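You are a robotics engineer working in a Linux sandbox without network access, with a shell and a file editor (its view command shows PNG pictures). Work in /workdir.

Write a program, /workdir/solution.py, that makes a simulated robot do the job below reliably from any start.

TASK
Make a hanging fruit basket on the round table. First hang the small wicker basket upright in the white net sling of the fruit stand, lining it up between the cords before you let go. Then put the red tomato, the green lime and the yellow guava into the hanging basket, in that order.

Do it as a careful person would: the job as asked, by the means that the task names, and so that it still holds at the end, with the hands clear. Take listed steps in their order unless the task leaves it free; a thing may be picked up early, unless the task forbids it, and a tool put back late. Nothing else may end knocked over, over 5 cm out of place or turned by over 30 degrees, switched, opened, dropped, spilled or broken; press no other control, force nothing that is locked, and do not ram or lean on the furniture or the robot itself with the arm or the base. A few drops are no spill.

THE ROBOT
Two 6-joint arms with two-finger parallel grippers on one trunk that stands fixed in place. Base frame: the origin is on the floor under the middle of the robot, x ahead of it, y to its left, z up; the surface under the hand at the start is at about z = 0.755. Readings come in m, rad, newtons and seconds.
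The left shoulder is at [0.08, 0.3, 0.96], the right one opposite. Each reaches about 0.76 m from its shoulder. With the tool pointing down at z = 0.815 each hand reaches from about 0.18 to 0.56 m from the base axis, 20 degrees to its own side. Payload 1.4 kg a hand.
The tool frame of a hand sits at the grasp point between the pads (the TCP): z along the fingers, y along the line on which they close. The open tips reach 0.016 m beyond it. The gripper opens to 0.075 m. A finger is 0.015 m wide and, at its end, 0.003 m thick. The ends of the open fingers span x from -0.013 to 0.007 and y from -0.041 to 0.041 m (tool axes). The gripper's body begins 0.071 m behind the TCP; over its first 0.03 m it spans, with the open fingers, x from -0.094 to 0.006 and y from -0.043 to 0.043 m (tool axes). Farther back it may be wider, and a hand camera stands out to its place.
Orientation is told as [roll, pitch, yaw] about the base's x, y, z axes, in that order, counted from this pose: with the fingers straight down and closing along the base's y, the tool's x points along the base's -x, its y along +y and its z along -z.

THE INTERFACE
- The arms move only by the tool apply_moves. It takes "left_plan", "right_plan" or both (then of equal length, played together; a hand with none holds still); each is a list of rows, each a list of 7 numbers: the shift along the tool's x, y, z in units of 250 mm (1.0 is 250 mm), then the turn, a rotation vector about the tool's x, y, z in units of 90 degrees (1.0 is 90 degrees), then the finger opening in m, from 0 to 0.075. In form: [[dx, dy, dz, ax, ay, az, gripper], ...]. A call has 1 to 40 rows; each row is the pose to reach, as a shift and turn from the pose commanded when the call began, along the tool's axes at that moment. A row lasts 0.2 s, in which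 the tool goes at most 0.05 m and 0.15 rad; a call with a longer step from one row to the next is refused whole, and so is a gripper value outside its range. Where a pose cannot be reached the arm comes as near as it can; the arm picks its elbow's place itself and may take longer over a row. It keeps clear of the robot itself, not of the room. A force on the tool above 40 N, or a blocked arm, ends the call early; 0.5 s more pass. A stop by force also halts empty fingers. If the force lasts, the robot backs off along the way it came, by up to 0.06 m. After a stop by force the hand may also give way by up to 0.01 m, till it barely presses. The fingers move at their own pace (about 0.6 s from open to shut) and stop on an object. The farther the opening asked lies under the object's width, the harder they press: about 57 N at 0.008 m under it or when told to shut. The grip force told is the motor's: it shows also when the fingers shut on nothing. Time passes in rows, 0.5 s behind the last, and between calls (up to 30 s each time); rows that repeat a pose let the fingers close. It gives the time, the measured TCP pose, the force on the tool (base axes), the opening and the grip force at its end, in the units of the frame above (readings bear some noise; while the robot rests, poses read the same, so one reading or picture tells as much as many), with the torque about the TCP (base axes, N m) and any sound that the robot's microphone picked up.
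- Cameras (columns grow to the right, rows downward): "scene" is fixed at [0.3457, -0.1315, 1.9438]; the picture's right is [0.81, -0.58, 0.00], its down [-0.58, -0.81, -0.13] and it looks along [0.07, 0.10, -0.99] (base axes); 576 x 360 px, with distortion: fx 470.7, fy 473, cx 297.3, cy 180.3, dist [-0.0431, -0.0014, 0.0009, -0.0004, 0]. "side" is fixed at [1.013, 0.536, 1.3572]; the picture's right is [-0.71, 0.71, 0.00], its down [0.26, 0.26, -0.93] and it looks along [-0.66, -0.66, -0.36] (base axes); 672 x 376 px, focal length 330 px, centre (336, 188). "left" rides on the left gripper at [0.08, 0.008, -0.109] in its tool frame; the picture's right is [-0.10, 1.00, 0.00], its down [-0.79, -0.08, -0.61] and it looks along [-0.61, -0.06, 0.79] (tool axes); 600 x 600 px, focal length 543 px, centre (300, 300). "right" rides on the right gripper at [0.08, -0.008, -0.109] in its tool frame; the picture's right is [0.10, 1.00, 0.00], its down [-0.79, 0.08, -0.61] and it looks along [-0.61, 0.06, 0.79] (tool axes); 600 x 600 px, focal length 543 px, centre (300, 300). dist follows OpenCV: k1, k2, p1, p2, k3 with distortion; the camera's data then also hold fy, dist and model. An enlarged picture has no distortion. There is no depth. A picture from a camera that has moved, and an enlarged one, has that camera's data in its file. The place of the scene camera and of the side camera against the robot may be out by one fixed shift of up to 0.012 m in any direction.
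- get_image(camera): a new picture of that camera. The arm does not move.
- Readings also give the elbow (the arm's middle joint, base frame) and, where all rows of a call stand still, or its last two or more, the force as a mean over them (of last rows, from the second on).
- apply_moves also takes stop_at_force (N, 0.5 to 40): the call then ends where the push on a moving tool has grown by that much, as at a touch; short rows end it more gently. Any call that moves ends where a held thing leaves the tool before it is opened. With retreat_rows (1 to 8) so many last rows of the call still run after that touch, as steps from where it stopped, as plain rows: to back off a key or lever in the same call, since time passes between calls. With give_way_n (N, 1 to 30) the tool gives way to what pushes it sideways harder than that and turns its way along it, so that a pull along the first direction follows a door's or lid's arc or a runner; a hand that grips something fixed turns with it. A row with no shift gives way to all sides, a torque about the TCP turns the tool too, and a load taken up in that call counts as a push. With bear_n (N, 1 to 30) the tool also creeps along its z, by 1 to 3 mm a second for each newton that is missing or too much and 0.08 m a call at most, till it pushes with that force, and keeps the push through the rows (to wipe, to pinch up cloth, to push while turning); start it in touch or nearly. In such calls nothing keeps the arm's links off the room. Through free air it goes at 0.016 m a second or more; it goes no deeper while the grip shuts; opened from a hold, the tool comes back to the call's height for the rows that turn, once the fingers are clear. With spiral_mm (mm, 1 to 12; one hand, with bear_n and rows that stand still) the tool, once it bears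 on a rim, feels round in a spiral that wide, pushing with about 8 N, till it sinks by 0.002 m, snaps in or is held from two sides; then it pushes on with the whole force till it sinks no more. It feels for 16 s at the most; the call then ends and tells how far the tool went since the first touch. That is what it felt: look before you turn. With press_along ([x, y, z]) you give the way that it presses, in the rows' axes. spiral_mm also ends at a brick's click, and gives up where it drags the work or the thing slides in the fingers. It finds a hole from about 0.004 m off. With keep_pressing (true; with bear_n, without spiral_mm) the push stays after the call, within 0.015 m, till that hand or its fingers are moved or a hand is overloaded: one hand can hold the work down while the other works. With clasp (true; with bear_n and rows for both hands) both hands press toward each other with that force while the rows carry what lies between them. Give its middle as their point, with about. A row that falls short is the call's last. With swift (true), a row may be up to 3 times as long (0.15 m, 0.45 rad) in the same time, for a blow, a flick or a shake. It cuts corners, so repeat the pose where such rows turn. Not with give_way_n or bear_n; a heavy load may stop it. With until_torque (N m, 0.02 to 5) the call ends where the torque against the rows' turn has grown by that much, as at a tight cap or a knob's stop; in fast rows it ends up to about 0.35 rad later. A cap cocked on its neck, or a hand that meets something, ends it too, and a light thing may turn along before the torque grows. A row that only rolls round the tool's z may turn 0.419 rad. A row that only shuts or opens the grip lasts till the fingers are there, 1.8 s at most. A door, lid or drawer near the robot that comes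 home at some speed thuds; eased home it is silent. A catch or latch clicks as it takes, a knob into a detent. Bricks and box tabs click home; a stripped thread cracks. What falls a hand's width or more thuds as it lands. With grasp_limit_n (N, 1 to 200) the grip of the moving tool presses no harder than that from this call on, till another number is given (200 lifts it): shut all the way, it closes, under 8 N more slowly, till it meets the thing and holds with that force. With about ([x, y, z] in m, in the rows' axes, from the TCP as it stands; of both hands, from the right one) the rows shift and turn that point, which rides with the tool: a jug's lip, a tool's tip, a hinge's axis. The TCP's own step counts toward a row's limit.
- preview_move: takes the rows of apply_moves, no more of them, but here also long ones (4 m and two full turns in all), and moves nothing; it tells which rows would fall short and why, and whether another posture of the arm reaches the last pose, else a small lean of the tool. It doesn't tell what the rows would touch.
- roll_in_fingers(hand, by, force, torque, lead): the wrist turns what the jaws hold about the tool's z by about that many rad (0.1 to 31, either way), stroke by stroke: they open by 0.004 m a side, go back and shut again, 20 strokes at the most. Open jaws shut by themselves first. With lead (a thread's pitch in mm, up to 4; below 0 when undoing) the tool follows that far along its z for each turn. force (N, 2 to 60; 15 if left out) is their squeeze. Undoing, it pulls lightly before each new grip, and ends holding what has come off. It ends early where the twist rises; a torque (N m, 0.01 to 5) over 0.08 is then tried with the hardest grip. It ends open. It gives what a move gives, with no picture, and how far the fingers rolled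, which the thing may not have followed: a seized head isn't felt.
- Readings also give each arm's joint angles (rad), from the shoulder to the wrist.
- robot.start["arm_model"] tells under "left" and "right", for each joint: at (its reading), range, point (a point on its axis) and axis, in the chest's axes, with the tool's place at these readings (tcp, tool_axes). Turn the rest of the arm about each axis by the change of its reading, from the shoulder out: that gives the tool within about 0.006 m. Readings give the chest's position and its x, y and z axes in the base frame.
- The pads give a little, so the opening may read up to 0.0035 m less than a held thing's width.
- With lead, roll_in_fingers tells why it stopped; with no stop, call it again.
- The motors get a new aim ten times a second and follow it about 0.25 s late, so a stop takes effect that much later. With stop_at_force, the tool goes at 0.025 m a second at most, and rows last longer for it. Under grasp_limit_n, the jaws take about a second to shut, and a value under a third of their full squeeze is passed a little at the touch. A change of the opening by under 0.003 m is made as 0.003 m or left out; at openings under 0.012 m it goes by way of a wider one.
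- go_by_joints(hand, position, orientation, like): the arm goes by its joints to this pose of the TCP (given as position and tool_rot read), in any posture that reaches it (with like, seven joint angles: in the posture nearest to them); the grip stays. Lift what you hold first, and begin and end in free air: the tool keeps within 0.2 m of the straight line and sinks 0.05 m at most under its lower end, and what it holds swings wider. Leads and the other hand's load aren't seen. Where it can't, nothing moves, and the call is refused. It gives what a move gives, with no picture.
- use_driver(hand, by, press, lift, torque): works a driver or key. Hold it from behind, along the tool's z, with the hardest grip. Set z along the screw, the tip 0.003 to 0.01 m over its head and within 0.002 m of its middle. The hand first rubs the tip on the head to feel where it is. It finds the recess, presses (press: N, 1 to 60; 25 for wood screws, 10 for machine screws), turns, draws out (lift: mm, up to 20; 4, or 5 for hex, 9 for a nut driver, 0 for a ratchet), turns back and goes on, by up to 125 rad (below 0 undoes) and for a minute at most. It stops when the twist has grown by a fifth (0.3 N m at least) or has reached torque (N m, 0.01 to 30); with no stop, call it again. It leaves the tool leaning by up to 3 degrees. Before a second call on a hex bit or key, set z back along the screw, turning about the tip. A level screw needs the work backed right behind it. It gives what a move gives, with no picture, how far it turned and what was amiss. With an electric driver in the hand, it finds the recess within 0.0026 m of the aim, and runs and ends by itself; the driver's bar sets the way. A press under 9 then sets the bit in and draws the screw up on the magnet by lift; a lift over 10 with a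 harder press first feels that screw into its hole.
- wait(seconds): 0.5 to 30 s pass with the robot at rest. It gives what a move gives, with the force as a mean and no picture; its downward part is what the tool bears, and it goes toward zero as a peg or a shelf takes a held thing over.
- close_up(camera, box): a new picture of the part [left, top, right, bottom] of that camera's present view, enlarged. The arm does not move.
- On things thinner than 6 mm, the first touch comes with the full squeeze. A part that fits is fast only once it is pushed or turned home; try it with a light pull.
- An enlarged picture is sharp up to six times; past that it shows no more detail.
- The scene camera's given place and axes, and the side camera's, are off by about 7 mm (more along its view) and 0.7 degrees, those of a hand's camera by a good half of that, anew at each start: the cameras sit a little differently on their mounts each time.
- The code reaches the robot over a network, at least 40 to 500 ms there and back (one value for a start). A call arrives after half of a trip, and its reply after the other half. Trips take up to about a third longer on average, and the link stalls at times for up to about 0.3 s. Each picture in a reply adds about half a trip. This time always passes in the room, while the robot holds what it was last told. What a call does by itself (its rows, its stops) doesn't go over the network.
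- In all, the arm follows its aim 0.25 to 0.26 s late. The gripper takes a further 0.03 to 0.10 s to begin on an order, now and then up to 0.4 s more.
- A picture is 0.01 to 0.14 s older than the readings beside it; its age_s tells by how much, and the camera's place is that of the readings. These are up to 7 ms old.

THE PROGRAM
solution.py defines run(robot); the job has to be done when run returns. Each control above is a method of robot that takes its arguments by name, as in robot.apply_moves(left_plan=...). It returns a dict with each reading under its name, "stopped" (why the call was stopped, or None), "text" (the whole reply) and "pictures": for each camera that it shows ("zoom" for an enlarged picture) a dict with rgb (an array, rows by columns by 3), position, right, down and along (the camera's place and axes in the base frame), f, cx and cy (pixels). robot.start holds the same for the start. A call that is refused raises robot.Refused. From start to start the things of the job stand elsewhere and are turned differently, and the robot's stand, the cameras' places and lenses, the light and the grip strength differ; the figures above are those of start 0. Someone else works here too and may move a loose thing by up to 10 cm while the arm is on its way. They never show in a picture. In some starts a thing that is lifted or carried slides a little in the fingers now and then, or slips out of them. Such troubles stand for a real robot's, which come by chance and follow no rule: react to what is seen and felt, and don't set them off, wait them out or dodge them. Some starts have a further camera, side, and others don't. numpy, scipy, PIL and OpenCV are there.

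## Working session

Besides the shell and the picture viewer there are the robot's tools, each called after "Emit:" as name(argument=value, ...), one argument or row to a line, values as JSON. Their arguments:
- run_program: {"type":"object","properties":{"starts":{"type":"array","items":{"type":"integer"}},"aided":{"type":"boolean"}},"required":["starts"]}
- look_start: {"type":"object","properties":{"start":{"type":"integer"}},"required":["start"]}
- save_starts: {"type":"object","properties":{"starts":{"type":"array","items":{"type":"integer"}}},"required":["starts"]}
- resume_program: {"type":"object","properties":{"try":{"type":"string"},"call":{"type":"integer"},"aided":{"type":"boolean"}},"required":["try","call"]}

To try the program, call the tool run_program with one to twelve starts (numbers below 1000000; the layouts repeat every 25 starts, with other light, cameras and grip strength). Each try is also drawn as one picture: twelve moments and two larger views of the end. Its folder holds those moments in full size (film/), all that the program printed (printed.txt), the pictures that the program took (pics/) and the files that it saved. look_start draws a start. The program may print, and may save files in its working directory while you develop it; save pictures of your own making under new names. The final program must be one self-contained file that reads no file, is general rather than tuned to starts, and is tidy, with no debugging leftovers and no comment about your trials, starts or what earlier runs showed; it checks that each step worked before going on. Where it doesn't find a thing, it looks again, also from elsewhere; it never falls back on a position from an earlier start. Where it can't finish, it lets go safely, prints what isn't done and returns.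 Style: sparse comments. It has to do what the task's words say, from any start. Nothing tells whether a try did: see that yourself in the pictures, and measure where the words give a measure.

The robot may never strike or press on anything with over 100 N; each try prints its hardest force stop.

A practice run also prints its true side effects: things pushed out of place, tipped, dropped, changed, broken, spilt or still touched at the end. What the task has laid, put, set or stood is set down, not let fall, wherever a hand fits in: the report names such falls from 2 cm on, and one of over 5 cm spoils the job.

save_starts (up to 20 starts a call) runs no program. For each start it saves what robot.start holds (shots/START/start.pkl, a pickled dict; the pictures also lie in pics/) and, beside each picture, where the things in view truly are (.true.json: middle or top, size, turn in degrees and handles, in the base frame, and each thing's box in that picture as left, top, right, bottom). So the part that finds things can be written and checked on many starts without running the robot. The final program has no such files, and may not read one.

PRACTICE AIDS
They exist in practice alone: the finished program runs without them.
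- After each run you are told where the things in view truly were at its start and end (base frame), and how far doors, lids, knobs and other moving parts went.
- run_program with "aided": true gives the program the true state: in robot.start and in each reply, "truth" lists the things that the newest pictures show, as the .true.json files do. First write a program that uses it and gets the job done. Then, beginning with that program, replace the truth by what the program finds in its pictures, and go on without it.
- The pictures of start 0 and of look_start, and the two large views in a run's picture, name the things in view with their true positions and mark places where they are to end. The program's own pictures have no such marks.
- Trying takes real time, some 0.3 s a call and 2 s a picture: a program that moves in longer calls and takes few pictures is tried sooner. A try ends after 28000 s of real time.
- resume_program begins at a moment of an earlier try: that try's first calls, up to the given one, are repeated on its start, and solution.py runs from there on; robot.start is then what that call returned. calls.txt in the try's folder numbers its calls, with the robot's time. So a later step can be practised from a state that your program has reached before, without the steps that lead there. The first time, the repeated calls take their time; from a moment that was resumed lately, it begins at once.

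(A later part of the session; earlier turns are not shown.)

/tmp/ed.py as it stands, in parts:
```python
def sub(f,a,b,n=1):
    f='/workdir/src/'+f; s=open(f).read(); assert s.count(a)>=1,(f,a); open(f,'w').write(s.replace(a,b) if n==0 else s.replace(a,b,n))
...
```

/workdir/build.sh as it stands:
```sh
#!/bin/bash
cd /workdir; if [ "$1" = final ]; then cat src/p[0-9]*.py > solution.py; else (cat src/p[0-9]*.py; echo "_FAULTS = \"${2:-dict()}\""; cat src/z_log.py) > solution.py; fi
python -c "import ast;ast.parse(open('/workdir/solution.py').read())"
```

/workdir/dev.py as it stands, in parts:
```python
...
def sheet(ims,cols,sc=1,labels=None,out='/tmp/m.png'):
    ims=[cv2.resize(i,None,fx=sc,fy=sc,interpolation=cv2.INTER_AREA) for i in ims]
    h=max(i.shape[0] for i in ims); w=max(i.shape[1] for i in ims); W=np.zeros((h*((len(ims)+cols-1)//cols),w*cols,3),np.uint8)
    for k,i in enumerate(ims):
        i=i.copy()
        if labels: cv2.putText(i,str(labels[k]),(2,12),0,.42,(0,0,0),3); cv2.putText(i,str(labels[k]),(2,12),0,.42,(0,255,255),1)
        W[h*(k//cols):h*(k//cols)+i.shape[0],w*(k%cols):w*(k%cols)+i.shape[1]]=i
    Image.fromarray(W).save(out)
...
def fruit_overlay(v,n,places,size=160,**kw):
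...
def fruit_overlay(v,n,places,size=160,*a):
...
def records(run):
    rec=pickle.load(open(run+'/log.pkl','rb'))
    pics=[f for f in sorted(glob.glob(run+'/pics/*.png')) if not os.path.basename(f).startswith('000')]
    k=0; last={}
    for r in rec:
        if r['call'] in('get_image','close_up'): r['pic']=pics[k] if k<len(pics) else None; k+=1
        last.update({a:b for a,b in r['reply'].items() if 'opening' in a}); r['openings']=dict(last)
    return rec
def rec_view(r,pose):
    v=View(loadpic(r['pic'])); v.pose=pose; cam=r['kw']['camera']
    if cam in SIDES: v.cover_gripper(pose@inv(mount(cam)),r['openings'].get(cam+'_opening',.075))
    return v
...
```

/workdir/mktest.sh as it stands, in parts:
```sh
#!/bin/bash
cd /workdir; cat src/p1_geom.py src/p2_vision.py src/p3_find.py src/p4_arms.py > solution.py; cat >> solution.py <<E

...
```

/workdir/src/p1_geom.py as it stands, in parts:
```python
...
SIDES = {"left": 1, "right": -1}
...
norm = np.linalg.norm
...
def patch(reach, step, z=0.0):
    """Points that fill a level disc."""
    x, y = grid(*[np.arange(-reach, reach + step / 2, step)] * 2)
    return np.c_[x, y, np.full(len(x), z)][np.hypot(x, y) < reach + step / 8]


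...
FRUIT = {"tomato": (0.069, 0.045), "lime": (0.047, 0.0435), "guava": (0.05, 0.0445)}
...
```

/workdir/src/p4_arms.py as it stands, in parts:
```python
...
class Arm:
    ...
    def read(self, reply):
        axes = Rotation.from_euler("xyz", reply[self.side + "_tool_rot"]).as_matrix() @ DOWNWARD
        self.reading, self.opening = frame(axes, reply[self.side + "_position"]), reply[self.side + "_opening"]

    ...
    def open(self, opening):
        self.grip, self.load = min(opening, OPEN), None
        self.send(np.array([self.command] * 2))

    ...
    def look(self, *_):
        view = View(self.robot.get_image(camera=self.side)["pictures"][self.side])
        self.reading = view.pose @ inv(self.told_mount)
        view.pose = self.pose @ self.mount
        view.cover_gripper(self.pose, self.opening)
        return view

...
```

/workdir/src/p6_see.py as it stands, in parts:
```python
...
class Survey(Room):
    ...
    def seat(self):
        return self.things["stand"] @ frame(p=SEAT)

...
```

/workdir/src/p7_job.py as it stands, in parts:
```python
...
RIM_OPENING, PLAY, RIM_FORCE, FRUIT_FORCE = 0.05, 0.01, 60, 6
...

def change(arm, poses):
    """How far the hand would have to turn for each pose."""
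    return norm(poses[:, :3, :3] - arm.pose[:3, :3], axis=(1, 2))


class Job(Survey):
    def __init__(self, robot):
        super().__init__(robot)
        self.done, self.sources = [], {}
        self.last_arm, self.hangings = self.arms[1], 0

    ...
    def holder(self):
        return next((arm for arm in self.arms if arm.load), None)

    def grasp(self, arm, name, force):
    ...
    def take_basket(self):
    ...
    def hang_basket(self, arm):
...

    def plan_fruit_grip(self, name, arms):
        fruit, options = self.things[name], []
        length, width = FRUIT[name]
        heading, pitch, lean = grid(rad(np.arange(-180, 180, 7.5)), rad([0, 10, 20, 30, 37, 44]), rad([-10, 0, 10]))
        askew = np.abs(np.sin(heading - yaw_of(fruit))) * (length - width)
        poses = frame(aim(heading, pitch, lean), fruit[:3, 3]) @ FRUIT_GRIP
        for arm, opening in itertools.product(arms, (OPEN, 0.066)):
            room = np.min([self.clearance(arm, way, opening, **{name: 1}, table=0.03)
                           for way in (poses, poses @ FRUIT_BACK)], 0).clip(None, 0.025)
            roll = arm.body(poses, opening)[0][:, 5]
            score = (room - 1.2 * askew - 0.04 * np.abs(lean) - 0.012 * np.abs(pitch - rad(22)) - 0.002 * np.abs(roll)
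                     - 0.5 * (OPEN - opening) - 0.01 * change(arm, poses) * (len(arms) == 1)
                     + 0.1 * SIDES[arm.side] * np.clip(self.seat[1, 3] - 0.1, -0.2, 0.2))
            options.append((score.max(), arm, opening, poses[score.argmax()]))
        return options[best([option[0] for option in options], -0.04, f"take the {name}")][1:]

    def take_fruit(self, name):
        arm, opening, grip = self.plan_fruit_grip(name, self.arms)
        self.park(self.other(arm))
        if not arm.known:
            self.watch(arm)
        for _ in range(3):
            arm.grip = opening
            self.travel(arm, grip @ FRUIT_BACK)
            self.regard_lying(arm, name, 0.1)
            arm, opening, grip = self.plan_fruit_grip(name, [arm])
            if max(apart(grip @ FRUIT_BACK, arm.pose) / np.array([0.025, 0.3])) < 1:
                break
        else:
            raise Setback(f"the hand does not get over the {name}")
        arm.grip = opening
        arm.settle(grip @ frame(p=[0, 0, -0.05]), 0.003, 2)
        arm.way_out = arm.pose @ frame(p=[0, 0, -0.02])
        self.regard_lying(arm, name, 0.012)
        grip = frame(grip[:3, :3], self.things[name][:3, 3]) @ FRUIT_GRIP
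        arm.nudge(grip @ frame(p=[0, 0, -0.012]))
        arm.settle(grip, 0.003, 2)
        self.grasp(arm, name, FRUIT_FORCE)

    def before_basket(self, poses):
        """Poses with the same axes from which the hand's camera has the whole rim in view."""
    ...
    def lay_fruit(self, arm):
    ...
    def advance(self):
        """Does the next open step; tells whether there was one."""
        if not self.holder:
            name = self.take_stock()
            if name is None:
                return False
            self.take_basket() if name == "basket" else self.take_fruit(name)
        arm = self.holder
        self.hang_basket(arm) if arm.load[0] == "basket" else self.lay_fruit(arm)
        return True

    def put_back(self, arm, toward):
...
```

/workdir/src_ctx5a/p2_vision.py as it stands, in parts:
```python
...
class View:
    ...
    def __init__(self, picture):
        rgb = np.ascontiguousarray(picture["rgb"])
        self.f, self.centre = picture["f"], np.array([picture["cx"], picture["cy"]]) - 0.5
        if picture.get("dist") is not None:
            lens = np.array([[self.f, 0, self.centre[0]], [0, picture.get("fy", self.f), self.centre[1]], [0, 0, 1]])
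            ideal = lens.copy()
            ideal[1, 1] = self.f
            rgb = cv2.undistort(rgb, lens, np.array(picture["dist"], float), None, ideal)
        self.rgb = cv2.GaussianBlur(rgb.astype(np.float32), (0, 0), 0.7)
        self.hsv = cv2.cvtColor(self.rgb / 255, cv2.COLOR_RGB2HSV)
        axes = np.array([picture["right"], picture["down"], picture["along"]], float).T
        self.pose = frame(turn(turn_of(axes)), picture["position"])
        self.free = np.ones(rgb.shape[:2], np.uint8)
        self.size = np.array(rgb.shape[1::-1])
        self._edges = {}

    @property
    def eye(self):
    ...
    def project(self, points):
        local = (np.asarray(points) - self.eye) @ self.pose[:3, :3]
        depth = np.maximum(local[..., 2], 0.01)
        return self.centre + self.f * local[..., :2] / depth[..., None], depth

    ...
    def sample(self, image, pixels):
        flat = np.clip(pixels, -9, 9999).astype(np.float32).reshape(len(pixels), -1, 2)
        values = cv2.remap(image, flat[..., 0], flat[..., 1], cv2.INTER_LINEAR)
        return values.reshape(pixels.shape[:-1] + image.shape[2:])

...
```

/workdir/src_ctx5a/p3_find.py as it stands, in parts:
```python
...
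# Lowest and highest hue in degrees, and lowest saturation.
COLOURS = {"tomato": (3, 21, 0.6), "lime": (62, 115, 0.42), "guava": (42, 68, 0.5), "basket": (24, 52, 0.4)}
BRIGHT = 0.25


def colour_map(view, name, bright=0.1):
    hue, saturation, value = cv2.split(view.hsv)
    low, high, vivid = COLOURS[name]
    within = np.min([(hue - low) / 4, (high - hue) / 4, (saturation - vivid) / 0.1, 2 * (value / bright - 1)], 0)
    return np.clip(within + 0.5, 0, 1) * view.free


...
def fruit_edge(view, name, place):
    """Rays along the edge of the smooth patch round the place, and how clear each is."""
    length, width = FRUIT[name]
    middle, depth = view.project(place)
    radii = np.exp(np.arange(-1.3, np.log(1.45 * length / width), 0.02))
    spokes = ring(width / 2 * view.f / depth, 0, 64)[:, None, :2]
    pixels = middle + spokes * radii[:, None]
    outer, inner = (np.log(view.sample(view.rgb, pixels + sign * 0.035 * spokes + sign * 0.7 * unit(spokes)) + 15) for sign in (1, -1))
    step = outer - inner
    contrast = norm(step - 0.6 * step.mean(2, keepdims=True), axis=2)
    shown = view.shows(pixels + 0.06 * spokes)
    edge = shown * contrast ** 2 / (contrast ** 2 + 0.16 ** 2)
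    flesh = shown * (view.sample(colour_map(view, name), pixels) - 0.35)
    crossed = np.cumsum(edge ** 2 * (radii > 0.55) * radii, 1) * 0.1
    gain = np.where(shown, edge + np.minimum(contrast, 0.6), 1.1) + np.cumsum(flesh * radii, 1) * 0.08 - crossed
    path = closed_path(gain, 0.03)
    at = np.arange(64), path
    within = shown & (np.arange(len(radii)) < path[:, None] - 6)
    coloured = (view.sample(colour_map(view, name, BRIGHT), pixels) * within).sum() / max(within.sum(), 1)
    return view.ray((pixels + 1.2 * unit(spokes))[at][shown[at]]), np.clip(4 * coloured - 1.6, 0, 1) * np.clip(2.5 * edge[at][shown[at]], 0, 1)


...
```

Emit:
run_program(
  starts=[109,112,114,116,117,120],
)

```text
start 109: the program ran to its end; ended at 197 s after 134 calls; force stops 0; side effects: none; picture: runs/026_start109/film.png
truly, at the start (base frame, m): bread basket middle [0.538, 0.25, 0.789], turned 140.0 degrees; macrame banana stand middle [0.578, -0.083, 0.939], turned 135.0 degrees; plum tomato middle [0.293, -0.031, 0.778], turned -133.0 degrees; lime middle [0.411, 0.156, 0.777], turned -100.0 degrees; guava middle [0.368, 0.084, 0.777], turned 8.0 degrees; straw mat middle [0.646, -0.093, 0.757], turned 135.0 degrees; shopping note middle [0.766, 0.102, 0.755], its own corners [[0.831, 0.11, 0.755], [0.731, 0.157, 0.755], [0.702, 0.093, 0.755], [0.801, 0.047, 0.756]], 100% lying open
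truly, at the end (base frame, m): bread basket middle [0.542, -0.047, 1.02], turned 133.0 degrees; macrame banana stand middle [0.578, -0.083, 0.939], turned 135.0 degrees; plum tomato middle [0.565, -0.022, 1.016], turned 179.0 degrees; lime middle [0.501, -0.042, 1.015], turned 154.0 degrees; guava middle [0.544, -0.063, 1.016], turned 22.0 degrees
truly, parts that move: fan pull chain slides from 0 (shut) to 18 (open) mm: -0 at the start, -0 to -0 on the way, -0 at the end
The basket hangs in the sling with all three fruit in it.

start 112: the program ran to its end; ended at 265 s after 147 calls; force stops 0; side effects: none; picture: runs/026_start112/film.png
truly, at the start (base frame, m): bread basket middle [0.506, 0.181, 0.789], turned -43.0 degrees; macrame banana stand middle [0.543, -0.119, 0.939], turned 135.0 degrees; plum tomato middle [0.303, -0.138, 0.778], turned 96.0 degrees; lime middle [0.355, 0.089, 0.777], turned -136.0 degrees; guava middle [0.44, 0.062, 0.777], turned 129.0 degrees; straw mat middle [0.61, -0.128, 0.757], turned 135.0 degrees; shopping note middle [0.731, 0.066, 0.755], its own corners [[0.796, 0.075, 0.755], [0.696, 0.121, 0.755], [0.666, 0.058, 0.755], [0.766, 0.011, 0.756]], 100% lying open
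truly, at the end (base frame, m): bread basket middle [0.507, -0.082, 1.021], turned -37.0 degrees; macrame banana stand middle [0.543, -0.119, 0.939], turned 135.0 degrees; plum tomato middle [0.539, -0.08, 1.019], turned -7.0 degrees; lime middle [0.355, 0.089, 0.777], turned -136.0 degrees; guava middle [0.44, 0.062, 0.777], turned 129.0 degrees; straw mat middle [0.61, -0.128, 0.757], turned 135.0 degrees
truly, parts that move: fan pull chain slides from 0 (shut) to 18 (open) mm: -0 at the start, -0 to -0 on the way, -0 at the end
Setback: the lime is not where it was.
Setback: the lime is not where it was.
Setback: the lime is not where it was.
Setback: the lime is not where it was.
Setback: the lime is not where it was.
Setback: the lime is not where it was.
Setback: the lime is not where it was.
Not done: lime, guava.

start 114: the program ran to its end; ended at 203 s after 137 calls; force stops 0; side effects: none; picture: runs/026_start114/film.png
truly, at the start (base frame, m): bread basket middle [0.563, 0.219, 0.789], turned 145.0 degrees; macrame banana stand middle [0.578, -0.083, 0.939], turned 135.0 degrees; plum tomato middle [0.34, -0.043, 0.778], turned -155.0 degrees; lime middle [0.378, 0.112, 0.777], turned -40.0 degrees; guava middle [0.429, 0.046, 0.777], turned -91.0 degrees; straw mat middle [0.646, -0.093, 0.757], turned 135.0 degrees; shopping note middle [0.766, 0.102, 0.755], its own corners [[0.831, 0.11, 0.755], [0.731, 0.157, 0.755], [0.702, 0.093, 0.755], [0.801, 0.047, 0.756]], 100% lying open
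truly, at the end (base frame, m): bread basket middle [0.541, -0.048, 1.021], turned 142.0 degrees; macrame banana stand middle [0.578, -0.083, 0.939], turned 135.0 degrees; plum tomato middle [0.56, -0.02, 1.015], turned 173.0 degrees; lime middle [0.501, -0.056, 1.017], turned -6.0 degrees; guava middle [0.554, -0.064, 1.018], turned -40.0 degrees
truly, parts that move: fan pull chain slides from 0 (shut) to 18 (open) mm: -0 at the start, -0 to -0 on the way, -0 at the end
The basket hangs in the sling with all three fruit in it.

start 116: the program ran to its end; ended at 205 s after 148 calls; force stops 0; side effects: none; picture: runs/026_start116/film.png
truly, at the start (base frame, m): bread basket middle [0.566, 0.198, 0.789], turned 135.0 degrees; macrame banana stand middle [0.578, -0.083, 0.939], turned 135.0 degrees; plum tomato middle [0.359, -0.064, 0.778], turned -157.0 degrees; lime middle [0.456, 0.094, 0.777], turned 128.0 degrees; guava middle [0.349, 0.102, 0.777], turned -8.0 degrees; straw mat middle [0.646, -0.093, 0.757], turned 135.0 degrees; shopping note middle [0.766, 0.102, 0.755], its own corners [[0.831, 0.11, 0.755], [0.731, 0.157, 0.755], [0.702, 0.093, 0.755], [0.801, 0.047, 0.756]], 100% lying open
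truly, at the end (base frame, m): bread basket middle [0.542, -0.047, 1.02], turned 151.0 degrees; macrame banana stand middle [0.578, -0.083, 0.939], turned 135.0 degrees; plum tomato middle [0.577, -0.048, 1.016], turned -132.0 degrees; lime middle [0.536, -0.087, 1.012], turned 172.0 degrees; guava middle [0.503, -0.054, 1.015], turned -98.0 degrees
truly, parts that move: fan pull chain slides from 0 (shut) to 18 (open) mm: -0 at the start, -0 to -0 on the way, -0 at the end
Setback: the fingers missed the basket.
The basket hangs in the sling with all three fruit in it.

start 117: the program ran to its end; ended at 204 s after 135 calls; force stops 0; side effects: none; picture: runs/026_start117/film.png
truly, at the start (base frame, m): bread basket middle [0.544, 0.292, 0.789], turned -136.0 degrees; macrame banana stand middle [0.578, -0.013, 0.939], turned 135.0 degrees; plum tomato middle [0.339, -0.046, 0.778], turned -99.0 degrees; lime middle [0.467, 0.183, 0.777], turned -132.0 degrees; guava middle [0.338, 0.148, 0.777], turned -115.0 degrees; straw mat middle [0.646, -0.022, 0.757], turned 135.0 degrees
truly, at the end (base frame, m): bread basket middle [0.541, 0.025, 1.019], turned -138.0 degrees; macrame banana stand middle [0.578, -0.012, 0.939], turned 135.0 degrees; plum tomato middle [0.571, 0.043, 1.016], turned -105.0 degrees; lime middle [0.558, -0.013, 1.01], turned -139.0 degrees; guava middle [0.513, -0.002, 1.013], turned 73.0 degrees
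truly, parts that move: fan pull chain slides from 0 (shut) to 18 (open) mm: -0 at the start, -0 to -0 on the way, -0 at the end
The basket hangs in the sling with all three fruit in it.

start 120: the program ran to its end; ended at 203 s after 140 calls; force stops 0; side effects: none; picture: runs/026_start120/film.png
truly, at the start (base frame, m): bread basket middle [0.555, 0.155, 0.789], turned 46.0 degrees; macrame banana stand middle [0.578, -0.154, 0.939], turned 135.0 degrees; plum tomato middle [0.312, -0.117, 0.778], turned 117.0 degrees; lime middle [0.474, 0.044, 0.777], turned 49.0 degrees; guava middle [0.336, 0.008, 0.777], turned -158.0 degrees; straw mat middle [0.646, -0.164, 0.757], turned 135.0 degrees
truly, at the end (base frame, m): bread basket middle [0.541, -0.117, 1.021], turned 78.0 degrees; macrame banana stand middle [0.578, -0.154, 0.939], turned 135.0 degrees; plum tomato middle [0.58, -0.122, 1.019], turned -142.0 degrees; lime middle [0.508, -0.129, 1.014], turned 87.0 degrees; guava middle [0.537, -0.084, 1.017], turned 168.0 degrees
truly, parts that move: fan pull chain slides from 0 (shut) to 18 (open) mm: -0 at the start, -0 to -0 on the way, -0 at the end
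The basket hangs in the sling with all three fruit in it.
```

```bash
cd /workdir && grep -vE "fit stand" runs/026_start112/log.txt | cut -c1-170 | sed -n 1,90p; echo; grep -E "close|SETBACK|mount" runs/026_start116/log.txt | cut -c1-170
```

```text
[0 0s]  mount q 0.63 [-0.1 -0.9  7.5]
[0 0s]  mount q 0.63 [-0.1 -1.   7.6]
[0 0s]  mount q 0.66 [-0.2  0.7 -0.1]
[0 0s]  mount q 0.66 [-0.2  0.7 -0.1]
[2 0s]  fruit scene q 1.00 tomato [217.9 180.4  20. ] yaw 98
[2 0s]  fruit scene q 1.00 lime [341.  -14.8  18.7] yaw -117
[2 0s]  fruit scene q 1.00 guava [261.7 -56.1  19.3] yaw 134
[4 0s]  fit baske 1 q 0.31 d [ 5.  -1.4 -0.1] [-0. -0. -0.] scene
[6 10s]  bias left by [ -8.5  -1.  -24.5] [-0.5  0.9  0.3  1.9  0.9  1.6] [  0.5 -11.4   0.8]
[8 14s]  bias right by [-8.1 -3.8 13. ] [-0.  -0.7 -0.2 -0.4  0.9 -0.2] [-10.1  -8.9   0.8]
[10 19s]  fit baske 1 q 0.34 d [-3.7 -4.4 -4.7] [ 0.9  1.3 -0.5] left
[12 22s]  fit baske 1 q 0.32 d [0.2 0.4 0.1] [-0.4 -0.1  0. ] left
[15 28s] close left opening 0.0112 tcp [ 321.  -257.9   36.6] head -24 pitch 57
[21 39s]  bias right by [ 1.  -0.9  0.8] [-0.1 -0.7 -0.2 -0.5  1.  -0.2] [-10.1  -9.5   0.7]
[25 42s]  fit baske 3 q 0.32 d [-6.8  7.2  3.6] [-0.4 -0.8 -0. ] right
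[25 42s] measured basket [119.8  -0.7 326.3] tilt 1.4
[31 50s]  fit baske 3 q 0.32 d [-0.7 -1.3  0.9] [-0.1 -0.3 -0. ] right
[31 50s] measured basket [111.7   1.8 296.4] tilt 0.4
[37 58s]  fit baske 3 q 0.32 d [-0.7 -0.4 -0.4] [-0.1  0.1 -0. ] right
[37 58s] measured basket [112.2   1.6 276.9] tilt 0.6
[42 65s]  fit baske 3 q 0.32 d [ 0.7 -0.   0.2] [ 0.1 -0.1 -0. ] right
[42 65s] measured basket [111.7  -1.8 270.4] tilt 0.4
[43 70s] open left opening 0.0402 tcp [136.2 -67.6 278. ] head -16 pitch 57
[46 77s]  bias right by [ 0.2  0.1 -0. ] [-0.1 -0.7 -0.2 -0.5  1.  -0.2] [-10.   -9.5   0.6]
[49 77s]  fit baske 3 q 0.35 d [-1.7  0.1 -6.3] [-0.6 -1.6  0. ] right
[49 77s] measured basket [112.9  -0.6 264.1] tilt 1.3
[51 77s]  fruit scene q 1.00 tomato [217.4 181.8  20. ] yaw 98
[51 77s]  fruit scene q 1.00 lime [341.6 -12.8  18.8] yaw -114
[51 77s]  fruit scene q 1.00 guava [262.5 -54.5  19.2] yaw 134
[53 87s]  fruit right q 1.00 tomato [213.8 179.9  20.9] yaw 98
[53 87s]  bias right by [-3.9  1.3 -2.4] [-0.  -0.2 -0.2 -1.   1.  -0.1] [-13.1  -9.    1.5]
[55 90s]  fruit right q 1.00 tomato [216.5 181.1  19.6] yaw 98
[55 90s]  bias right by [-0.1 -0.  -1.1] [-0.  -0.2 -0.2 -1.   1.  -0.1] [-13.3  -9.    1.2]
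[59 98s] close right opening 0.0458 tcp [213.5 184.9  19.1] head 97 pitch 20
[60 100s] plan [ 95.8 -21.3 267.6] head 5 pitch 45 lean 7 {'basket': 13}
[62 109s]  fruit right q 0.98 tomato [165.9  63.9 344.4] yaw 9
[62 109s]  fit baske 1 q 0.31 d [2.6 0.1 3. ] [ 0.4 -0.6 -0. ] right
[62 109s]  bias right by [-2.6 -0.1 -3. ] [ 0.  -0.1 -0.3 -0.5  1.1 -0.2] [-13.6  -8.8   0.2]
[62 109s] plan [ 96.3 -23.9 270.9] head 7 pitch 47 lean 10 {'basket': 13}
[65 116s]  fruit right q 0.98 tomato [ 99.2 -28.5 342.4] yaw 12
[70 124s] open right opening 0.0557 tcp [100.8 -19.2 266.4] head 7 pitch 46
[73 130s]  bias right by [ 3.9 -3.   3.1] [-0.2  0.1 -0.4 -1.   1.  -0.4] [-14.6  -8.8   1.8]
[76 130s]  fit baske 3 q 0.36 d [-0.2 -0.1 -0.4] [-0.1 -0.  -0. ] right
[76 130s] measured basket [113.   -0.5 263.7] tilt 1.4
[77 130s]  fruit scene q 1.00 tomato [ 91.9 -26.6 259.5] yaw -4
[78 130s]  fruit scene q 1.00 lime [341.6 -13.2  18.7] yaw -117
[78 130s]  fruit scene q 1.00 guava [262.4 -54.7  19.3] yaw 135
[80 142s]  fruit right q 0.45 lime [342.7 -17.7  22.1] yaw 94
[80 142s] SETBACK the lime is not where it was
[82 147s]  bias right by [-0.   0.2  0.4] [-0.2  0.1 -0.5 -1.   1.  -0.4] [-14.6  -8.7   2.1]
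[85 147s]  fit baske 3 q 0.36 d [0.1 0.  0. ] [-0.  0. -0.] right
[85 147s] measured basket [112.9  -0.5 263.8] tilt 1.4
[86 147s]  fruit scene q 1.00 tomato [ 91.9 -26.4 259.6] yaw -3
[87 147s]  fruit scene q 1.00 lime [341.5 -13.   18.8] yaw -116
[87 147s]  fruit scene q 1.00 guava [262.4 -54.6  19.2] yaw 135
[89 159s]  fruit right q 0.60 lime [344.1 -17.7  23.4] yaw -112
[89 159s] SETBACK the lime is not where it was
[91 164s]  bias right by [ 0.3  0.3 -0.3] [-0.1  0.1 -0.5 -1.   0.9 -0.4] [-14.3  -8.4   2.1]
[94 164s]  fit baske 3 q 0.36 d [ 0. -0. -0.] [-0.   0.1 -0. ] right
[94 164s] measured basket [112.9  -0.5 263.7] tilt 1.3
[95 164s]  fruit scene q 1.00 tomato [ 91.9 -26.6 259.4] yaw -3
[96 164s]  fruit scene q 1.00 lime [341.6 -13.2  18.7] yaw -116
[96 164s]  fruit scene q 1.00 guava [262.4 -54.8  19.3] yaw 135
[98 176s]  fruit right q 0.52 lime [343.1 -17.9  22.5] yaw 97
[98 176s] SETBACK the lime is not where it was
[100 182s]  bias right by [ 0.   0.4 -0.1] [-0.1  0.1 -0.5 -1.   0.9 -0.4] [-14.1  -8.1   2.3]
[103 182s]  fit baske 3 q 0.35 d [0.1 0.  0.1] [ 0.1  0.1 -0. ] right
[103 182s] measured basket [112.8  -0.6 263.9] tilt 1.2
[104 182s]  fruit scene q 1.00 tomato [ 91.9 -26.5 259.6] yaw -3
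[105 182s]  fruit scene q 1.00 lime [341.5 -13.2  18.8] yaw -115
[105 182s]  fruit scene q 1.00 guava [262.3 -54.8  19.2] yaw 135
[107 193s]  fruit right q 1.00 lime [343.  -18.5  21.9] yaw 90
[107 193s]  bias right by [-2.6 -4.8 -4.2] [-0.3  0.4 -0.3 -0.9  1.  -0.6] [-15.4  -7.6   2.8]
[110 197s]  fruit right q 0.12 lime [344.3 -16.2  21.5] yaw -113
[110 197s] SETBACK the lime is not where it was
[113 203s]  bias right by [1.7 0.7 2.6] [-0.3  0.4 -0.3 -1.2  1.1 -0.6] [-15.3  -7.1   3.6]
[116 203s]  fit baske 3 q 0.35 d [0.1 0.  0.1] [ 0.  0. -0.] right
[116 203s] measured basket [112.8  -0.7 264. ] tilt 1.1
[117 203s]  fruit scene q 1.00 tomato [ 91.9 -26.5 259.4] yaw -3
[118 203s]  fruit scene q 1.00 lime [341.5 -13.3  18.8] yaw -115
[118 203s]  fruit scene q 1.00 guava [262.4 -54.8  19.2] yaw 135
[120 215s]  fruit right q 1.00 lime [343.5 -18.2  20.9] yaw 93
[120 215s]  bias right by [-2.1 -4.9 -3.2] [-0.5  0.5 -0.1 -1.1  1.2 -0.8] [-16.2  -6.8   4.1]
[123 219s]  fruit right q 0.10 lime [345.4 -15.5  20.9] yaw -111
[123 219s] SETBACK the lime is not where it was
[126 225s]  bias right by [1.4 0.5 2.6] [-0.5  0.5 -0.2 -1.3  1.3 -0.8] [-16.2  -6.4   5. ]
[129 225s]  fit baske 3 q 0.35 d [-0.1 -0.  -0.1] [-0. -0. -0.] right
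[129 225s] measured basket [112.8  -0.6 263.9] tilt 1.2
[130 225s]  fruit scene q 1.00 tomato [ 91.8 -26.5 259.5] yaw -3
[131 225s]  fruit scene q 1.00 lime [341.6 -13.3  18.7] yaw -116

[0 0s]  mount q 0.63 [ 0.4 -0.2  6. ]
[0 0s]  mount q 0.63 [ 0.4 -0.2  6. ]
[0 0s]  mount q 0.61 [ 1.2  1.6 -3.6]
[0 0s]  mount q 0.62 [ 1.2  1.6 -3.6]
[17 24s] close left opening 0.0 tcp [ 300.7 -260.3   32.4] head -15 pitch 57
[18 26s] SETBACK the fingers missed the basket
[30 41s] close left opening 0.0105 tcp [ 255.2 -228.4   40.9] head -22 pitch 58
[75 93s] close right opening 0.0441 tcp [233.  140.9  19.7] head 30 pitch 20
[102 135s] close right opening 0.0432 tcp [277.7 -33.7  15.5] head 7 pitch 20
[130 177s] close right opening 0.0429 tcp [358.2  34.3  19. ] head 0 pitch 20
```

```bash
cd /workdir && cat > /tmp/a.py <<'E'
from dev import *
rec=records('runs/026_start112')
ims=[];lab=[];full=[]
for r in rec:
    for f in r.get('fruit',[]):
        name,pose,places,res,a=f
        if r['kw'].get('camera')=='right' and name=='lime':
            v=rec_view(r,pose); im,p,q=fruit_overlay(v,name,places,260,*a); ims.append(im); lab.append(f"{r['n']} {q:.2f}")
            c=v.project(p[:3,3])[0].astype(int); h=v.hsv[c[1]-40:c[1]+40,c[0]-40:c[0]+40].reshape(-1,3); print(r['n'],np.percentile(h,[10,50,90],axis=0).T.round(2).tolist())
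            full.append(cv2.resize(np.clip(v.rgb,0,255).astype(np.uint8),(260,260)))
sheet(ims[:5]+full[:5],5,1,lab[:5]*2)
E
python -c "import sys; sys.path.insert(0,'.'); exec(open('/tmp/a.py').read())"; sed -n 1,22p runs/026_start116/log.txt | cut -c1-170
```

```text
80 [[75.22, 81.61, 86.04], [0.6, 0.76, 0.87], [0.2, 0.25, 0.42]]
89 [[75.73, 81.86, 85.84], [0.6, 0.75, 0.86], [0.22, 0.26, 0.41]]
98 [[75.66, 81.4, 85.56], [0.6, 0.76, 0.88], [0.21, 0.25, 0.4]]
107 [[75.97, 81.6, 86.02], [0.61, 0.75, 0.87], [0.23, 0.27, 0.48]]
110 [[74.25, 80.22, 84.5], [0.64, 0.79, 0.88], [0.19, 0.23, 0.31]]
120 [[76.21, 81.59, 86.02], [0.6, 0.74, 0.86], [0.24, 0.28, 0.5]]
123 [[74.77, 80.66, 84.98], [0.61, 0.79, 0.88], [0.2, 0.24, 0.31]]
133 [[75.31, 81.23, 85.42], [0.59, 0.76, 0.88], [0.21, 0.25, 0.38]]
142 [[76.03, 81.61, 86.07], [0.6, 0.75, 0.86], [0.23, 0.27, 0.47]]
145 [[74.48, 79.55, 84.24], [0.63, 0.78, 0.88], [0.2, 0.24, 0.33]]
[0 0s]  mount q 0.63 [ 0.4 -0.2  6. ]
[0 0s]  mount q 0.63 [ 0.4 -0.2  6. ]
[0 0s]  mount q 0.61 [ 1.2  1.6 -3.6]
[0 0s]  mount q 0.62 [ 1.2  1.6 -3.6]
[1 0s]  fit stand 1 q 0.41 d [-5.7 -0.   9.3] [ 0.2 -0.1 -0.5] scene
[1 0s]  fit stand 1 q 0.36 d [ 5.  -5.4 -0.3] [ 0.  -0.4  4.7] scene
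[2 0s]  fruit scene q 1.00 tomato [231.  141.7  19.4] yaw -154
[2 0s]  fruit scene q 1.00 lime [273.1 -39.9  18.8] yaw 151
[2 0s]  fruit scene q 1.00 guava [353.4  31.1  19.6] yaw 1
[3 0s]  fit stand 1 q 0.38 d [ 5.2 -6.9 12. ] [-0.6  0.2 -0.2] side
[4 0s]  fit baske 1 q 0.36 d [ 5.5 -0.5  0.4] [ 0.1 -0.1 -0. ] scene
[6 9s]  fit stand 1 q 0.37 d [ -3.7 -11.1  -2.8] [-0.1  0.7 -2.1] left
[6 9s]  bias left by [ 3.3 11.2  2.9] [ 0.5 -0.2 -0.  -0.3  1.3 -0.9] [-7.9 -1.3 -1. ]
[8 12s]  fit stand 1 q 0.31 d [12.  -0.4 33.1] [ 0.6 -4.9  1.3] right
[8 12s]  bias right by [-14.8   0.4 -32. ] [-0.1  1.1  0.5  2.9 -1.2  0.7] [2.1 9.5 0.1]
[10 16s]  fit baske 1 q 0.35 d [ 5.9 -2.1 -0.7] [-0.1  0.2 -0.1] left
[13 19s]  fit baske 1 q 0.32 d [-1.5  1.4 -7.6] [ 0.7  0.5 -0.1] left
[17 24s] close left opening 0.0 tcp [ 300.7 -260.3   32.4] head -15 pitch 57
[18 26s] open left opening 0.0504 tcp [ 300.7 -260.3   32.4] head -15 pitch 57
[18 26s] SETBACK the fingers missed the basket
[20 29s] open left opening 0.075 tcp [ 333.4 -261.2   87.2] head -14 pitch 56
[21 29s]  fit baske 1 q 0.33 d [3.3 1.4 0.5] [ 0.1 -0.1 -0. ] scene
```

View /tmp/m.png

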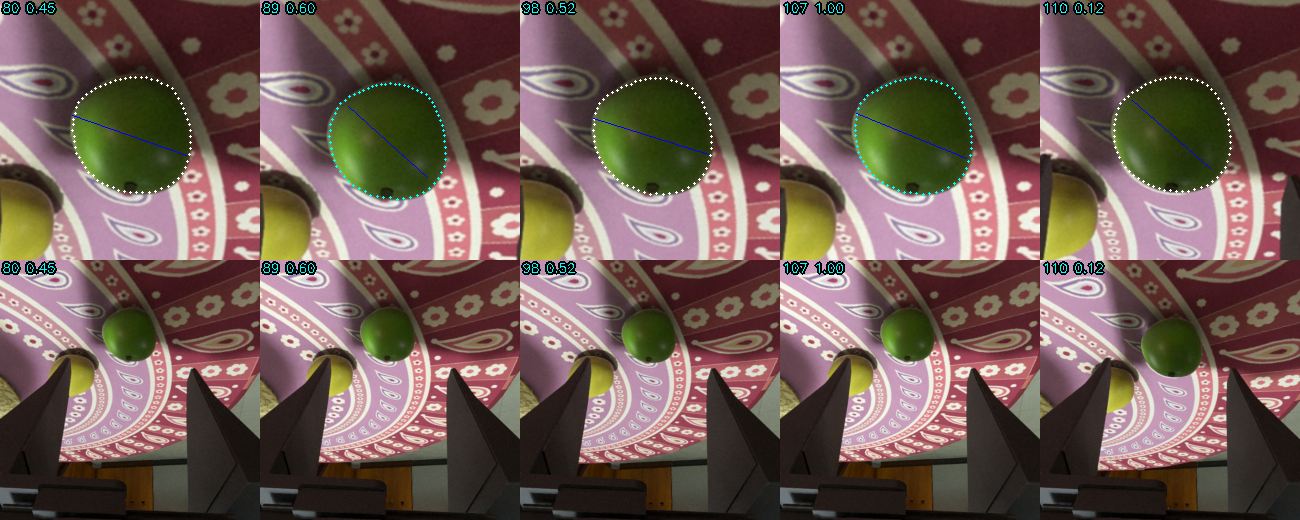

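```bash
cd /workdir && cat fruitset.py; nproc; ls runs | tail -40 | tr '\n' ' '
```

```text
exec(open('dev.py').read())
def cases(runs,kinds):
    for run in runs:
        for r in records(run):
            for e in r.get('fruit',[]):
                name,pose,places,res=e[:4]
                kind=[k for k in ('regard_lying','regard_held','look_inside','spot_fruit') if k in r['stack']]
                kind=kind[0] if kind else 'spot_fruit'
                if kind not in kinds: continue
                v=rec_view(r,pose); args=e[4] if len(e)>4 else ()
                if kind=='regard_held' and not args: args=((.003,.003,.003,.15),(pose@inv(mount(r['kw']['camera']))@r['held'][1][1])[:3,:3])
                if places is None:
                    places=table_places(name)
                    if 'basket' in r['things']: v.cover(apply(r['things']['basket'],np.vstack([ring(RIM_R+RIM_TUBE,RIM_Z,24),ring(FOOT_R,0,24)])),2)
                true=apply(r['things']['stand']@inv(rec_stand(r)),r['truth'][name]['centre']) if name in r['truth'] else None
                yield run,r,kind,name,v,places,args,true
if __name__=='__main__':
    runs=sorted(sum([glob.glob('runs/'+a) for a in sys.argv[2].split(',')],[])); mode=sys.argv[3] if len(sys.argv)>3 else 'all'
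    ims=[];lab=[];stat=[]
    for run,r,kind,name,v,places,args,true in cases(runs,sys.argv[1]):
        im,p,q=fruit_overlay(v,name,places,130,*args)
        d=(p[:3,3]-true)*1e3 if true is not None else np.zeros(3)
        good=norm(d)<25
        stat.append((name,good,q,*d))
        if mode=='all' or (good and q<float(mode)) or (not good and q>.3):
            ims.append(im); lab.append(f"{run.split('start')[1]}:{r['n']} {'' if good else 'X'} q{q:.2f}")
    for n in FRUIT:
        a=np.array([s[2:] for s in stat if s[0]==n and s[1]]); b=[s[2] for s in stat if s[0]==n and not s[1]]
        if len(a): print(n,len(a),'q min/5%/med',np.percentile(a[:,0],[0,5,50]).round(2),'err',a[:,1:].mean(0).round(1),a[:,1:].std(0).round(1),'false',len(b),np.round(sorted(b)[-4:],2))
    print(len(ims),'shown')
    if ims: sheet(ims[:80],10,labels=lab)
2
008_start0 009_start0 010_start0 011_start0 012_start0 013_start4 013_start7 014_start0 014_start18 014_start7 015_start0 015_start1 015_start2 015_start3 016_start1 016_start11 016_start19 016_start8 017_start11 018_start10 018_start11 018_start19 018_start5 019_start22 019_start29 019_start36 019_start6 020_start22 021_start22 022_start22 023_start22 025_start13 025_start22 025_start29 026_start109 026_start112 026_start114 026_start116 026_start117 026_start120 
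```

```bash
cd /workdir && cat > /tmp/a.py <<'E'
src=open('fruitset.py').read().split("if __name__")[0]; exec(src)
runs=sorted(glob.glob('runs/01[5-9]*')+glob.glob('runs/02*'))
import collections
S=collections.defaultdict(list); fp=collections.defaultdict(list)
seen=collections.Counter()
for run in runs:
  rec=records(run)
  for r in rec:
    for e in r.get('fruit',[]):
        name,pose,places,res=e[:4]
        kind=[k for k in ('regard_lying','regard_held','look_inside','spot_fruit') if k in r['stack']]
        kind=kind[0] if kind else 'spot_fruit'
        if not r.get('pic') or seen[run,kind,name]>=2: continue
        seen[run,kind,name]+=1
        if res[1]<.1 and kind!='regard_held': continue
        v=rec_view(r,pose); c,d=v.project(res[0][:3,3]); R=.018*v.f/d
        px=c+patch(R,R/6)[:,:2]; h=v.sample(v.hsv,px[:,None])[:,0]
        S[kind,name].append((*np.median(h,0),res[1],int(run.split('start')[1])))
for k in sorted(S):
    a=np.array(S[k]); print(k,len(a),'hue',np.percentile(a[:,0],[0,10,50,90,100]).round(0),'sat',np.percentile(a[:,1],[0,10,50]).round(2),'val',np.percentile(a[:,2],[0,10,50]).round(2),'q',np.percentile(a[:,3],[0,10,50]).round(2))
E
python -c "import sys; sys.path.insert(0,'.'); exec(open('/tmp/a.py').read())"
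```

```text
Traceback (most recent call last):
  File "<string>", line 1, in <module>
    import sys; sys.path.insert(0,'.'); exec(open('/tmp/a.py').read())
                                        ~~~~^^^^^^^^^^^^^^^^^^^^^^^^^^
  File "<string>", line 7, in <module>
  File "<string>", line 63, in records
FileNotFoundError: [Errno 2] No such file or directory: 'runs/017_start11/log.pkl'
```

```bash
cd /workdir && sed -i "s#^runs=sorted(.*#runs=[r for r in sorted(glob.glob('runs/01[5-9]*')+glob.glob('runs/02*')) if os.path.exists(r+'/log.pkl')]#" /tmp/a.py && python -c "import sys; sys.path.insert(0,'.'); exec(open('/tmp/a.py').read())"
```

```text
('look_inside', 'guava') 15 hue [52. 53. 60. 62. 64.] sat [0.65 0.66 0.7 ] val [0.57 0.6  0.74] q [0.92 0.95 1.  ]
('look_inside', 'lime') 34 hue [79. 81. 87. 90. 92.] sat [0.76 0.78 0.8 ] val [0.42 0.47 0.58] q [0.94 1.   1.  ]
('look_inside', 'tomato') 40 hue [10. 11. 12. 14. 14.] sat [0.79 0.82 0.87] val [0.5  0.59 0.68] q [0.88 0.89 1.  ]
('regard_held', 'guava') 22 hue [45. 46. 48. 50. 51.] sat [0.74 0.74 0.79] val [0.27 0.32 0.39] q [1. 1. 1.]
('regard_held', 'lime') 24 hue [44. 71. 77. 81. 83.] sat [0.57 0.72 0.8 ] val [0.23 0.26 0.3 ] q [0.   0.36 0.99]
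('regard_held', 'tomato') 26 hue [ 7.  8.  9. 13. 13.] sat [0.82 0.83 0.88] val [0.28 0.34 0.43] q [0.91 0.93 0.99]
('regard_lying', 'guava') 32 hue [44. 45. 47. 52. 55.] sat [0.68 0.73 0.75] val [0.29 0.34 0.47] q [0.88 0.89 1.  ]
('regard_lying', 'lime') 38 hue [73. 73. 78. 82. 86.] sat [0.69 0.72 0.75] val [0.24 0.29 0.34] q [0.45 1.   1.  ]
('regard_lying', 'tomato') 46 hue [ 8.  9. 10. 12. 12.] sat [0.78 0.8  0.84] val [0.36 0.4  0.47] q [0.84 0.92 1.  ]
('spot_fruit', 'guava') 49 hue [51. 52. 56. 63. 63.] sat [0.64 0.66 0.68] val [0.58 0.64 0.71] q [1. 1. 1.]
('spot_fruit', 'lime') 48 hue [81. 82. 85. 90. 91.] sat [0.72 0.73 0.74] val [0.53 0.57 0.64] q [1. 1. 1.]
('spot_fruit', 'tomato') 49 hue [10. 10. 11. 12. 12.] sat [0.8  0.81 0.83] val [0.61 0.65 0.74] q [1. 1. 1.]
```

```bash
cd /workdir && cp -r src src_ctx6a && cat > /tmp/a.py <<'E'
exec(open('/tmp/ed.py').read())
sub('p3_find.py','"guava": (42, 68, 0.5), "basket": (24, 52, 0.4)}\nBRIGHT = 0.25\n','"guava": (40, 69, 0.5), "basket": (24, 52, 0.4)}\n')
sub('p3_find.py','colour_map(view, name, BRIGHT)','colour_map(view, name, view.dimmest)',0)
sub('p2_vision.py','        self._edges = {}\n\n    @property','        self.dimmest = 0.25  # the least brightness at which a fruit shows\n        self._edges = {}\n\n    @property')
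sub('p4_arms.py','        view.pose = self.pose @ self.mount\n','        view.pose, view.dimmest = self.pose @ self.mount, 0.1  # the hand shades what it looks at\n')
sub('p7_job.py','''def change(arm, poses):
    """How far the hand would have to turn for each pose."""
    return norm(poses[:, :3, :3] - arm.pose[:3, :3], axis=(1, 2))
''','''def change(pose, poses):
    """How far a hand would have to turn from the pose to each of the others."""
    return norm(poses[:, :3, :3] - pose[:3, :3], axis=(1, 2))


def likeness(pose, poses):
    return np.exp(-(change(pose, poses) / 0.45) ** 2 - (norm((poses - pose)[:, :3, 3], axis=1) / 0.03) ** 2)
''')
sub('p7_job.py','change(arm, poses)','change(arm.pose, poses)',0)
sub('p7_job.py','self.done, self.sources = [], {}','self.done, self.sources, self.tried_grips = [], {}, []')
sub('p7_job.py','def plan_fruit_grip(self, name, arms):','def plan_fruit_grip(self, name, arms, failed):')
sub('p7_job.py','''                     + 0.1 * SIDES[arm.side] * np.clip(self.seat[1, 3] - 0.1, -0.2, 0.2))
''','''                     + 0.1 * SIDES[arm.side] * np.clip(self.seat[1, 3] - 0.1, -0.2, 0.2)
                     - 0.008 * sum(likeness(grip, poses) for grip in failed))
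''')
sub('p7_job.py','''        arm, opening, grip = self.plan_fruit_grip(name, self.arms)
''','''        failed = self.tried_grips
        arm, opening, grip = self.plan_fruit_grip(name, self.arms, failed)
        self.tried_grips = [*failed, grip]
''')
sub('p7_job.py','self.plan_fruit_grip(name, [arm])','self.plan_fruit_grip(name, [arm], failed)')
sub('p7_job.py','''        self.grasp(arm, name, FRUIT_FORCE)
''','''        self.grasp(arm, name, FRUIT_FORCE)
        self.tried_grips = []
''')
sub('p7_job.py','''            self.take_basket() if name == "basket" else self.take_fruit(name)
        arm = self.holder
        self.hang_basket(arm) if arm.load[0] == "basket" else self.lay_fruit(arm)
        return True
''','''            if name in FRUIT:
                self.take_fruit(name)
            else:
                self.take_basket()
        if self.holder.load[0] in FRUIT:
            self.lay_fruit(self.holder)
        else:
            self.hang_basket(self.holder)
        return True
''')
E
python /tmp/a.py && sed -i 's/    if cam in SIDES: v.cover_gripper/    if cam in SIDES: v.dimmest=.1; v.cover_gripper/' dev.py && ./build.sh && time python fruitset.py regard_lying,regard_held '026*,025_start13,019*' 0.8
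```

```text
tomato 37 q min/5%/med [0.92 0.92 1.  ] err [ 0.1  0.6 -0.7] [1.5 2.7 2.2] false 4 [0.97 1.   1.   1.  ]
lime 46 q min/5%/med [0.55 0.64 1.  ] err [-0.5  1.   0.5] [2.4 2.3 1.9] false 0 []
guava 46 q min/5%/med [0.87 0.93 1.  ] err [-0.4 -0.7 -0.1] [2.7 3.  2. ] false 0 []
8 shown
real	0m25.785s
user	0m24.661s
sys	0m1.362s
```

```bash
cd /workdir && grep -n "dimmest\|tried_grips" src/p*.py | cut -c1-150
```

```text
src/p2_vision.py:22:        self.dimmest = 0.25  # the least brightness at which a fruit shows
src/p3_find.py:97:    coloured = (view.sample(colour_map(view, name, view.dimmest), pixels) * within).sum() / max(within.sum(), 1)
src/p3_find.py:135:    colour, poses = colour_map(view, name, view.dimmest), frame(p=places)
src/p4_arms.py:198:        view.pose, view.dimmest = self.pose @ self.mount, 0.1  # the hand shades what it looks at
src/p7_job.py:42:        self.done, self.sources, self.tried_grips = [], {}, []
src/p7_job.py:185:        failed = self.tried_grips
src/p7_job.py:187:        self.tried_grips = [*failed, grip]
src/p7_job.py:208:        self.tried_grips = []
```

View /tmp/m.png

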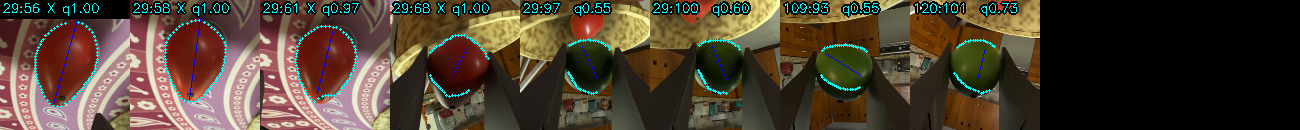

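```bash
cd /workdir && ./build.sh dev "dict(relocate=3,askew=[0,.015,0],back_lime=3)"
```

```text
(no output)
```

Emit:
run_program(
  starts=[112,23],
  aided=true,
)

```text
start 112: the program ran to its end; ended at 466 s after 254 calls; force stops 0; side effects: none; picture: runs/027_start112/film.png
truly, at the start (base frame, m): bread basket middle [0.506, 0.181, 0.789], turned -43.0 degrees; macrame banana stand middle [0.543, -0.119, 0.939], turned 135.0 degrees; plum tomato middle [0.303, -0.138, 0.778], turned 96.0 degrees; lime middle [0.355, 0.089, 0.777], turned -136.0 degrees; guava middle [0.44, 0.062, 0.777], turned 129.0 degrees; straw mat middle [0.61, -0.128, 0.757], turned 135.0 degrees; shopping note middle [0.731, 0.066, 0.755], its own corners [[0.796, 0.075, 0.755], [0.696, 0.121, 0.755], [0.666, 0.058, 0.755], [0.766, 0.011, 0.756]], 100% lying open
truly, at the end (base frame, m): bread basket middle [0.504, -0.083, 1.021], turned -57.0 degrees; macrame banana stand middle [0.543, -0.119, 0.939], turned 135.0 degrees; plum tomato middle [0.526, -0.055, 1.015], turned 102.0 degrees; lime middle [0.481, -0.055, 1.017], turned -157.0 degrees; guava middle [0.519, -0.109, 1.015], turned -170.0 degrees; straw mat middle [0.61, -0.128, 0.757], turned 135.0 degrees
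truly, parts that move: fan pull chain slides from 0 (shut) to 18 (open) mm: -0 at the start, -0 to -0 on the way, -0 at the end
Setback: injected.
Setback: injected.
Setback: injected.
Setback: the fingers missed the basket.
Setback: the fingers missed the basket.
Setback: the fingers missed the basket.
Setback: injected.
Setback: injected.
Setback: injected.
The basket hangs in the sling with all three fruit in it.

start 23: the program ran to its end; ended at 296 s after 188 calls; force stops 0; side effects: none; picture: runs/027_start23/film.png
truly, at the start (base frame, m): bread basket middle [0.509, 0.236, 0.789], turned -52.0 degrees; macrame banana stand middle [0.578, -0.083, 0.939], turned 135.0 degrees; plum tomato middle [0.262, -0.047, 0.778], turned 143.0 degrees; lime middle [0.395, 0.136, 0.777], turned -50.0 degrees; guava middle [0.408, 0.047, 0.777], turned -29.0 degrees; straw mat middle [0.646, -0.093, 0.757], turned 135.0 degrees; shopping note middle [0.766, 0.102, 0.755], its own corners [[0.831, 0.11, 0.755], [0.731, 0.157, 0.755], [0.702, 0.093, 0.755], [0.801, 0.047, 0.756]], 100% lying open
truly, at the end (base frame, m): bread basket middle [0.541, -0.048, 1.02], turned -52.0 degrees; macrame banana stand middle [0.577, -0.084, 0.939], turned 136.0 degrees; plum tomato middle [0.579, -0.046, 1.019], turned 48.0 degrees; lime middle [0.525, -0.085, 1.012], turned -11.0 degrees; guava middle [0.529, -0.034, 1.016], turned 18.0 degrees
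truly, parts that move: fan pull chain slides from 0 (shut) to 18 (open) mm: -0 at the start, -0 to -0 on the way, -0 at the end
Setback: injected.
Setback: injected.
Setback: injected.
Setback: injected.
Setback: injected.
Setback: injected.
The basket hangs in the sling with all three fruit in it.
```

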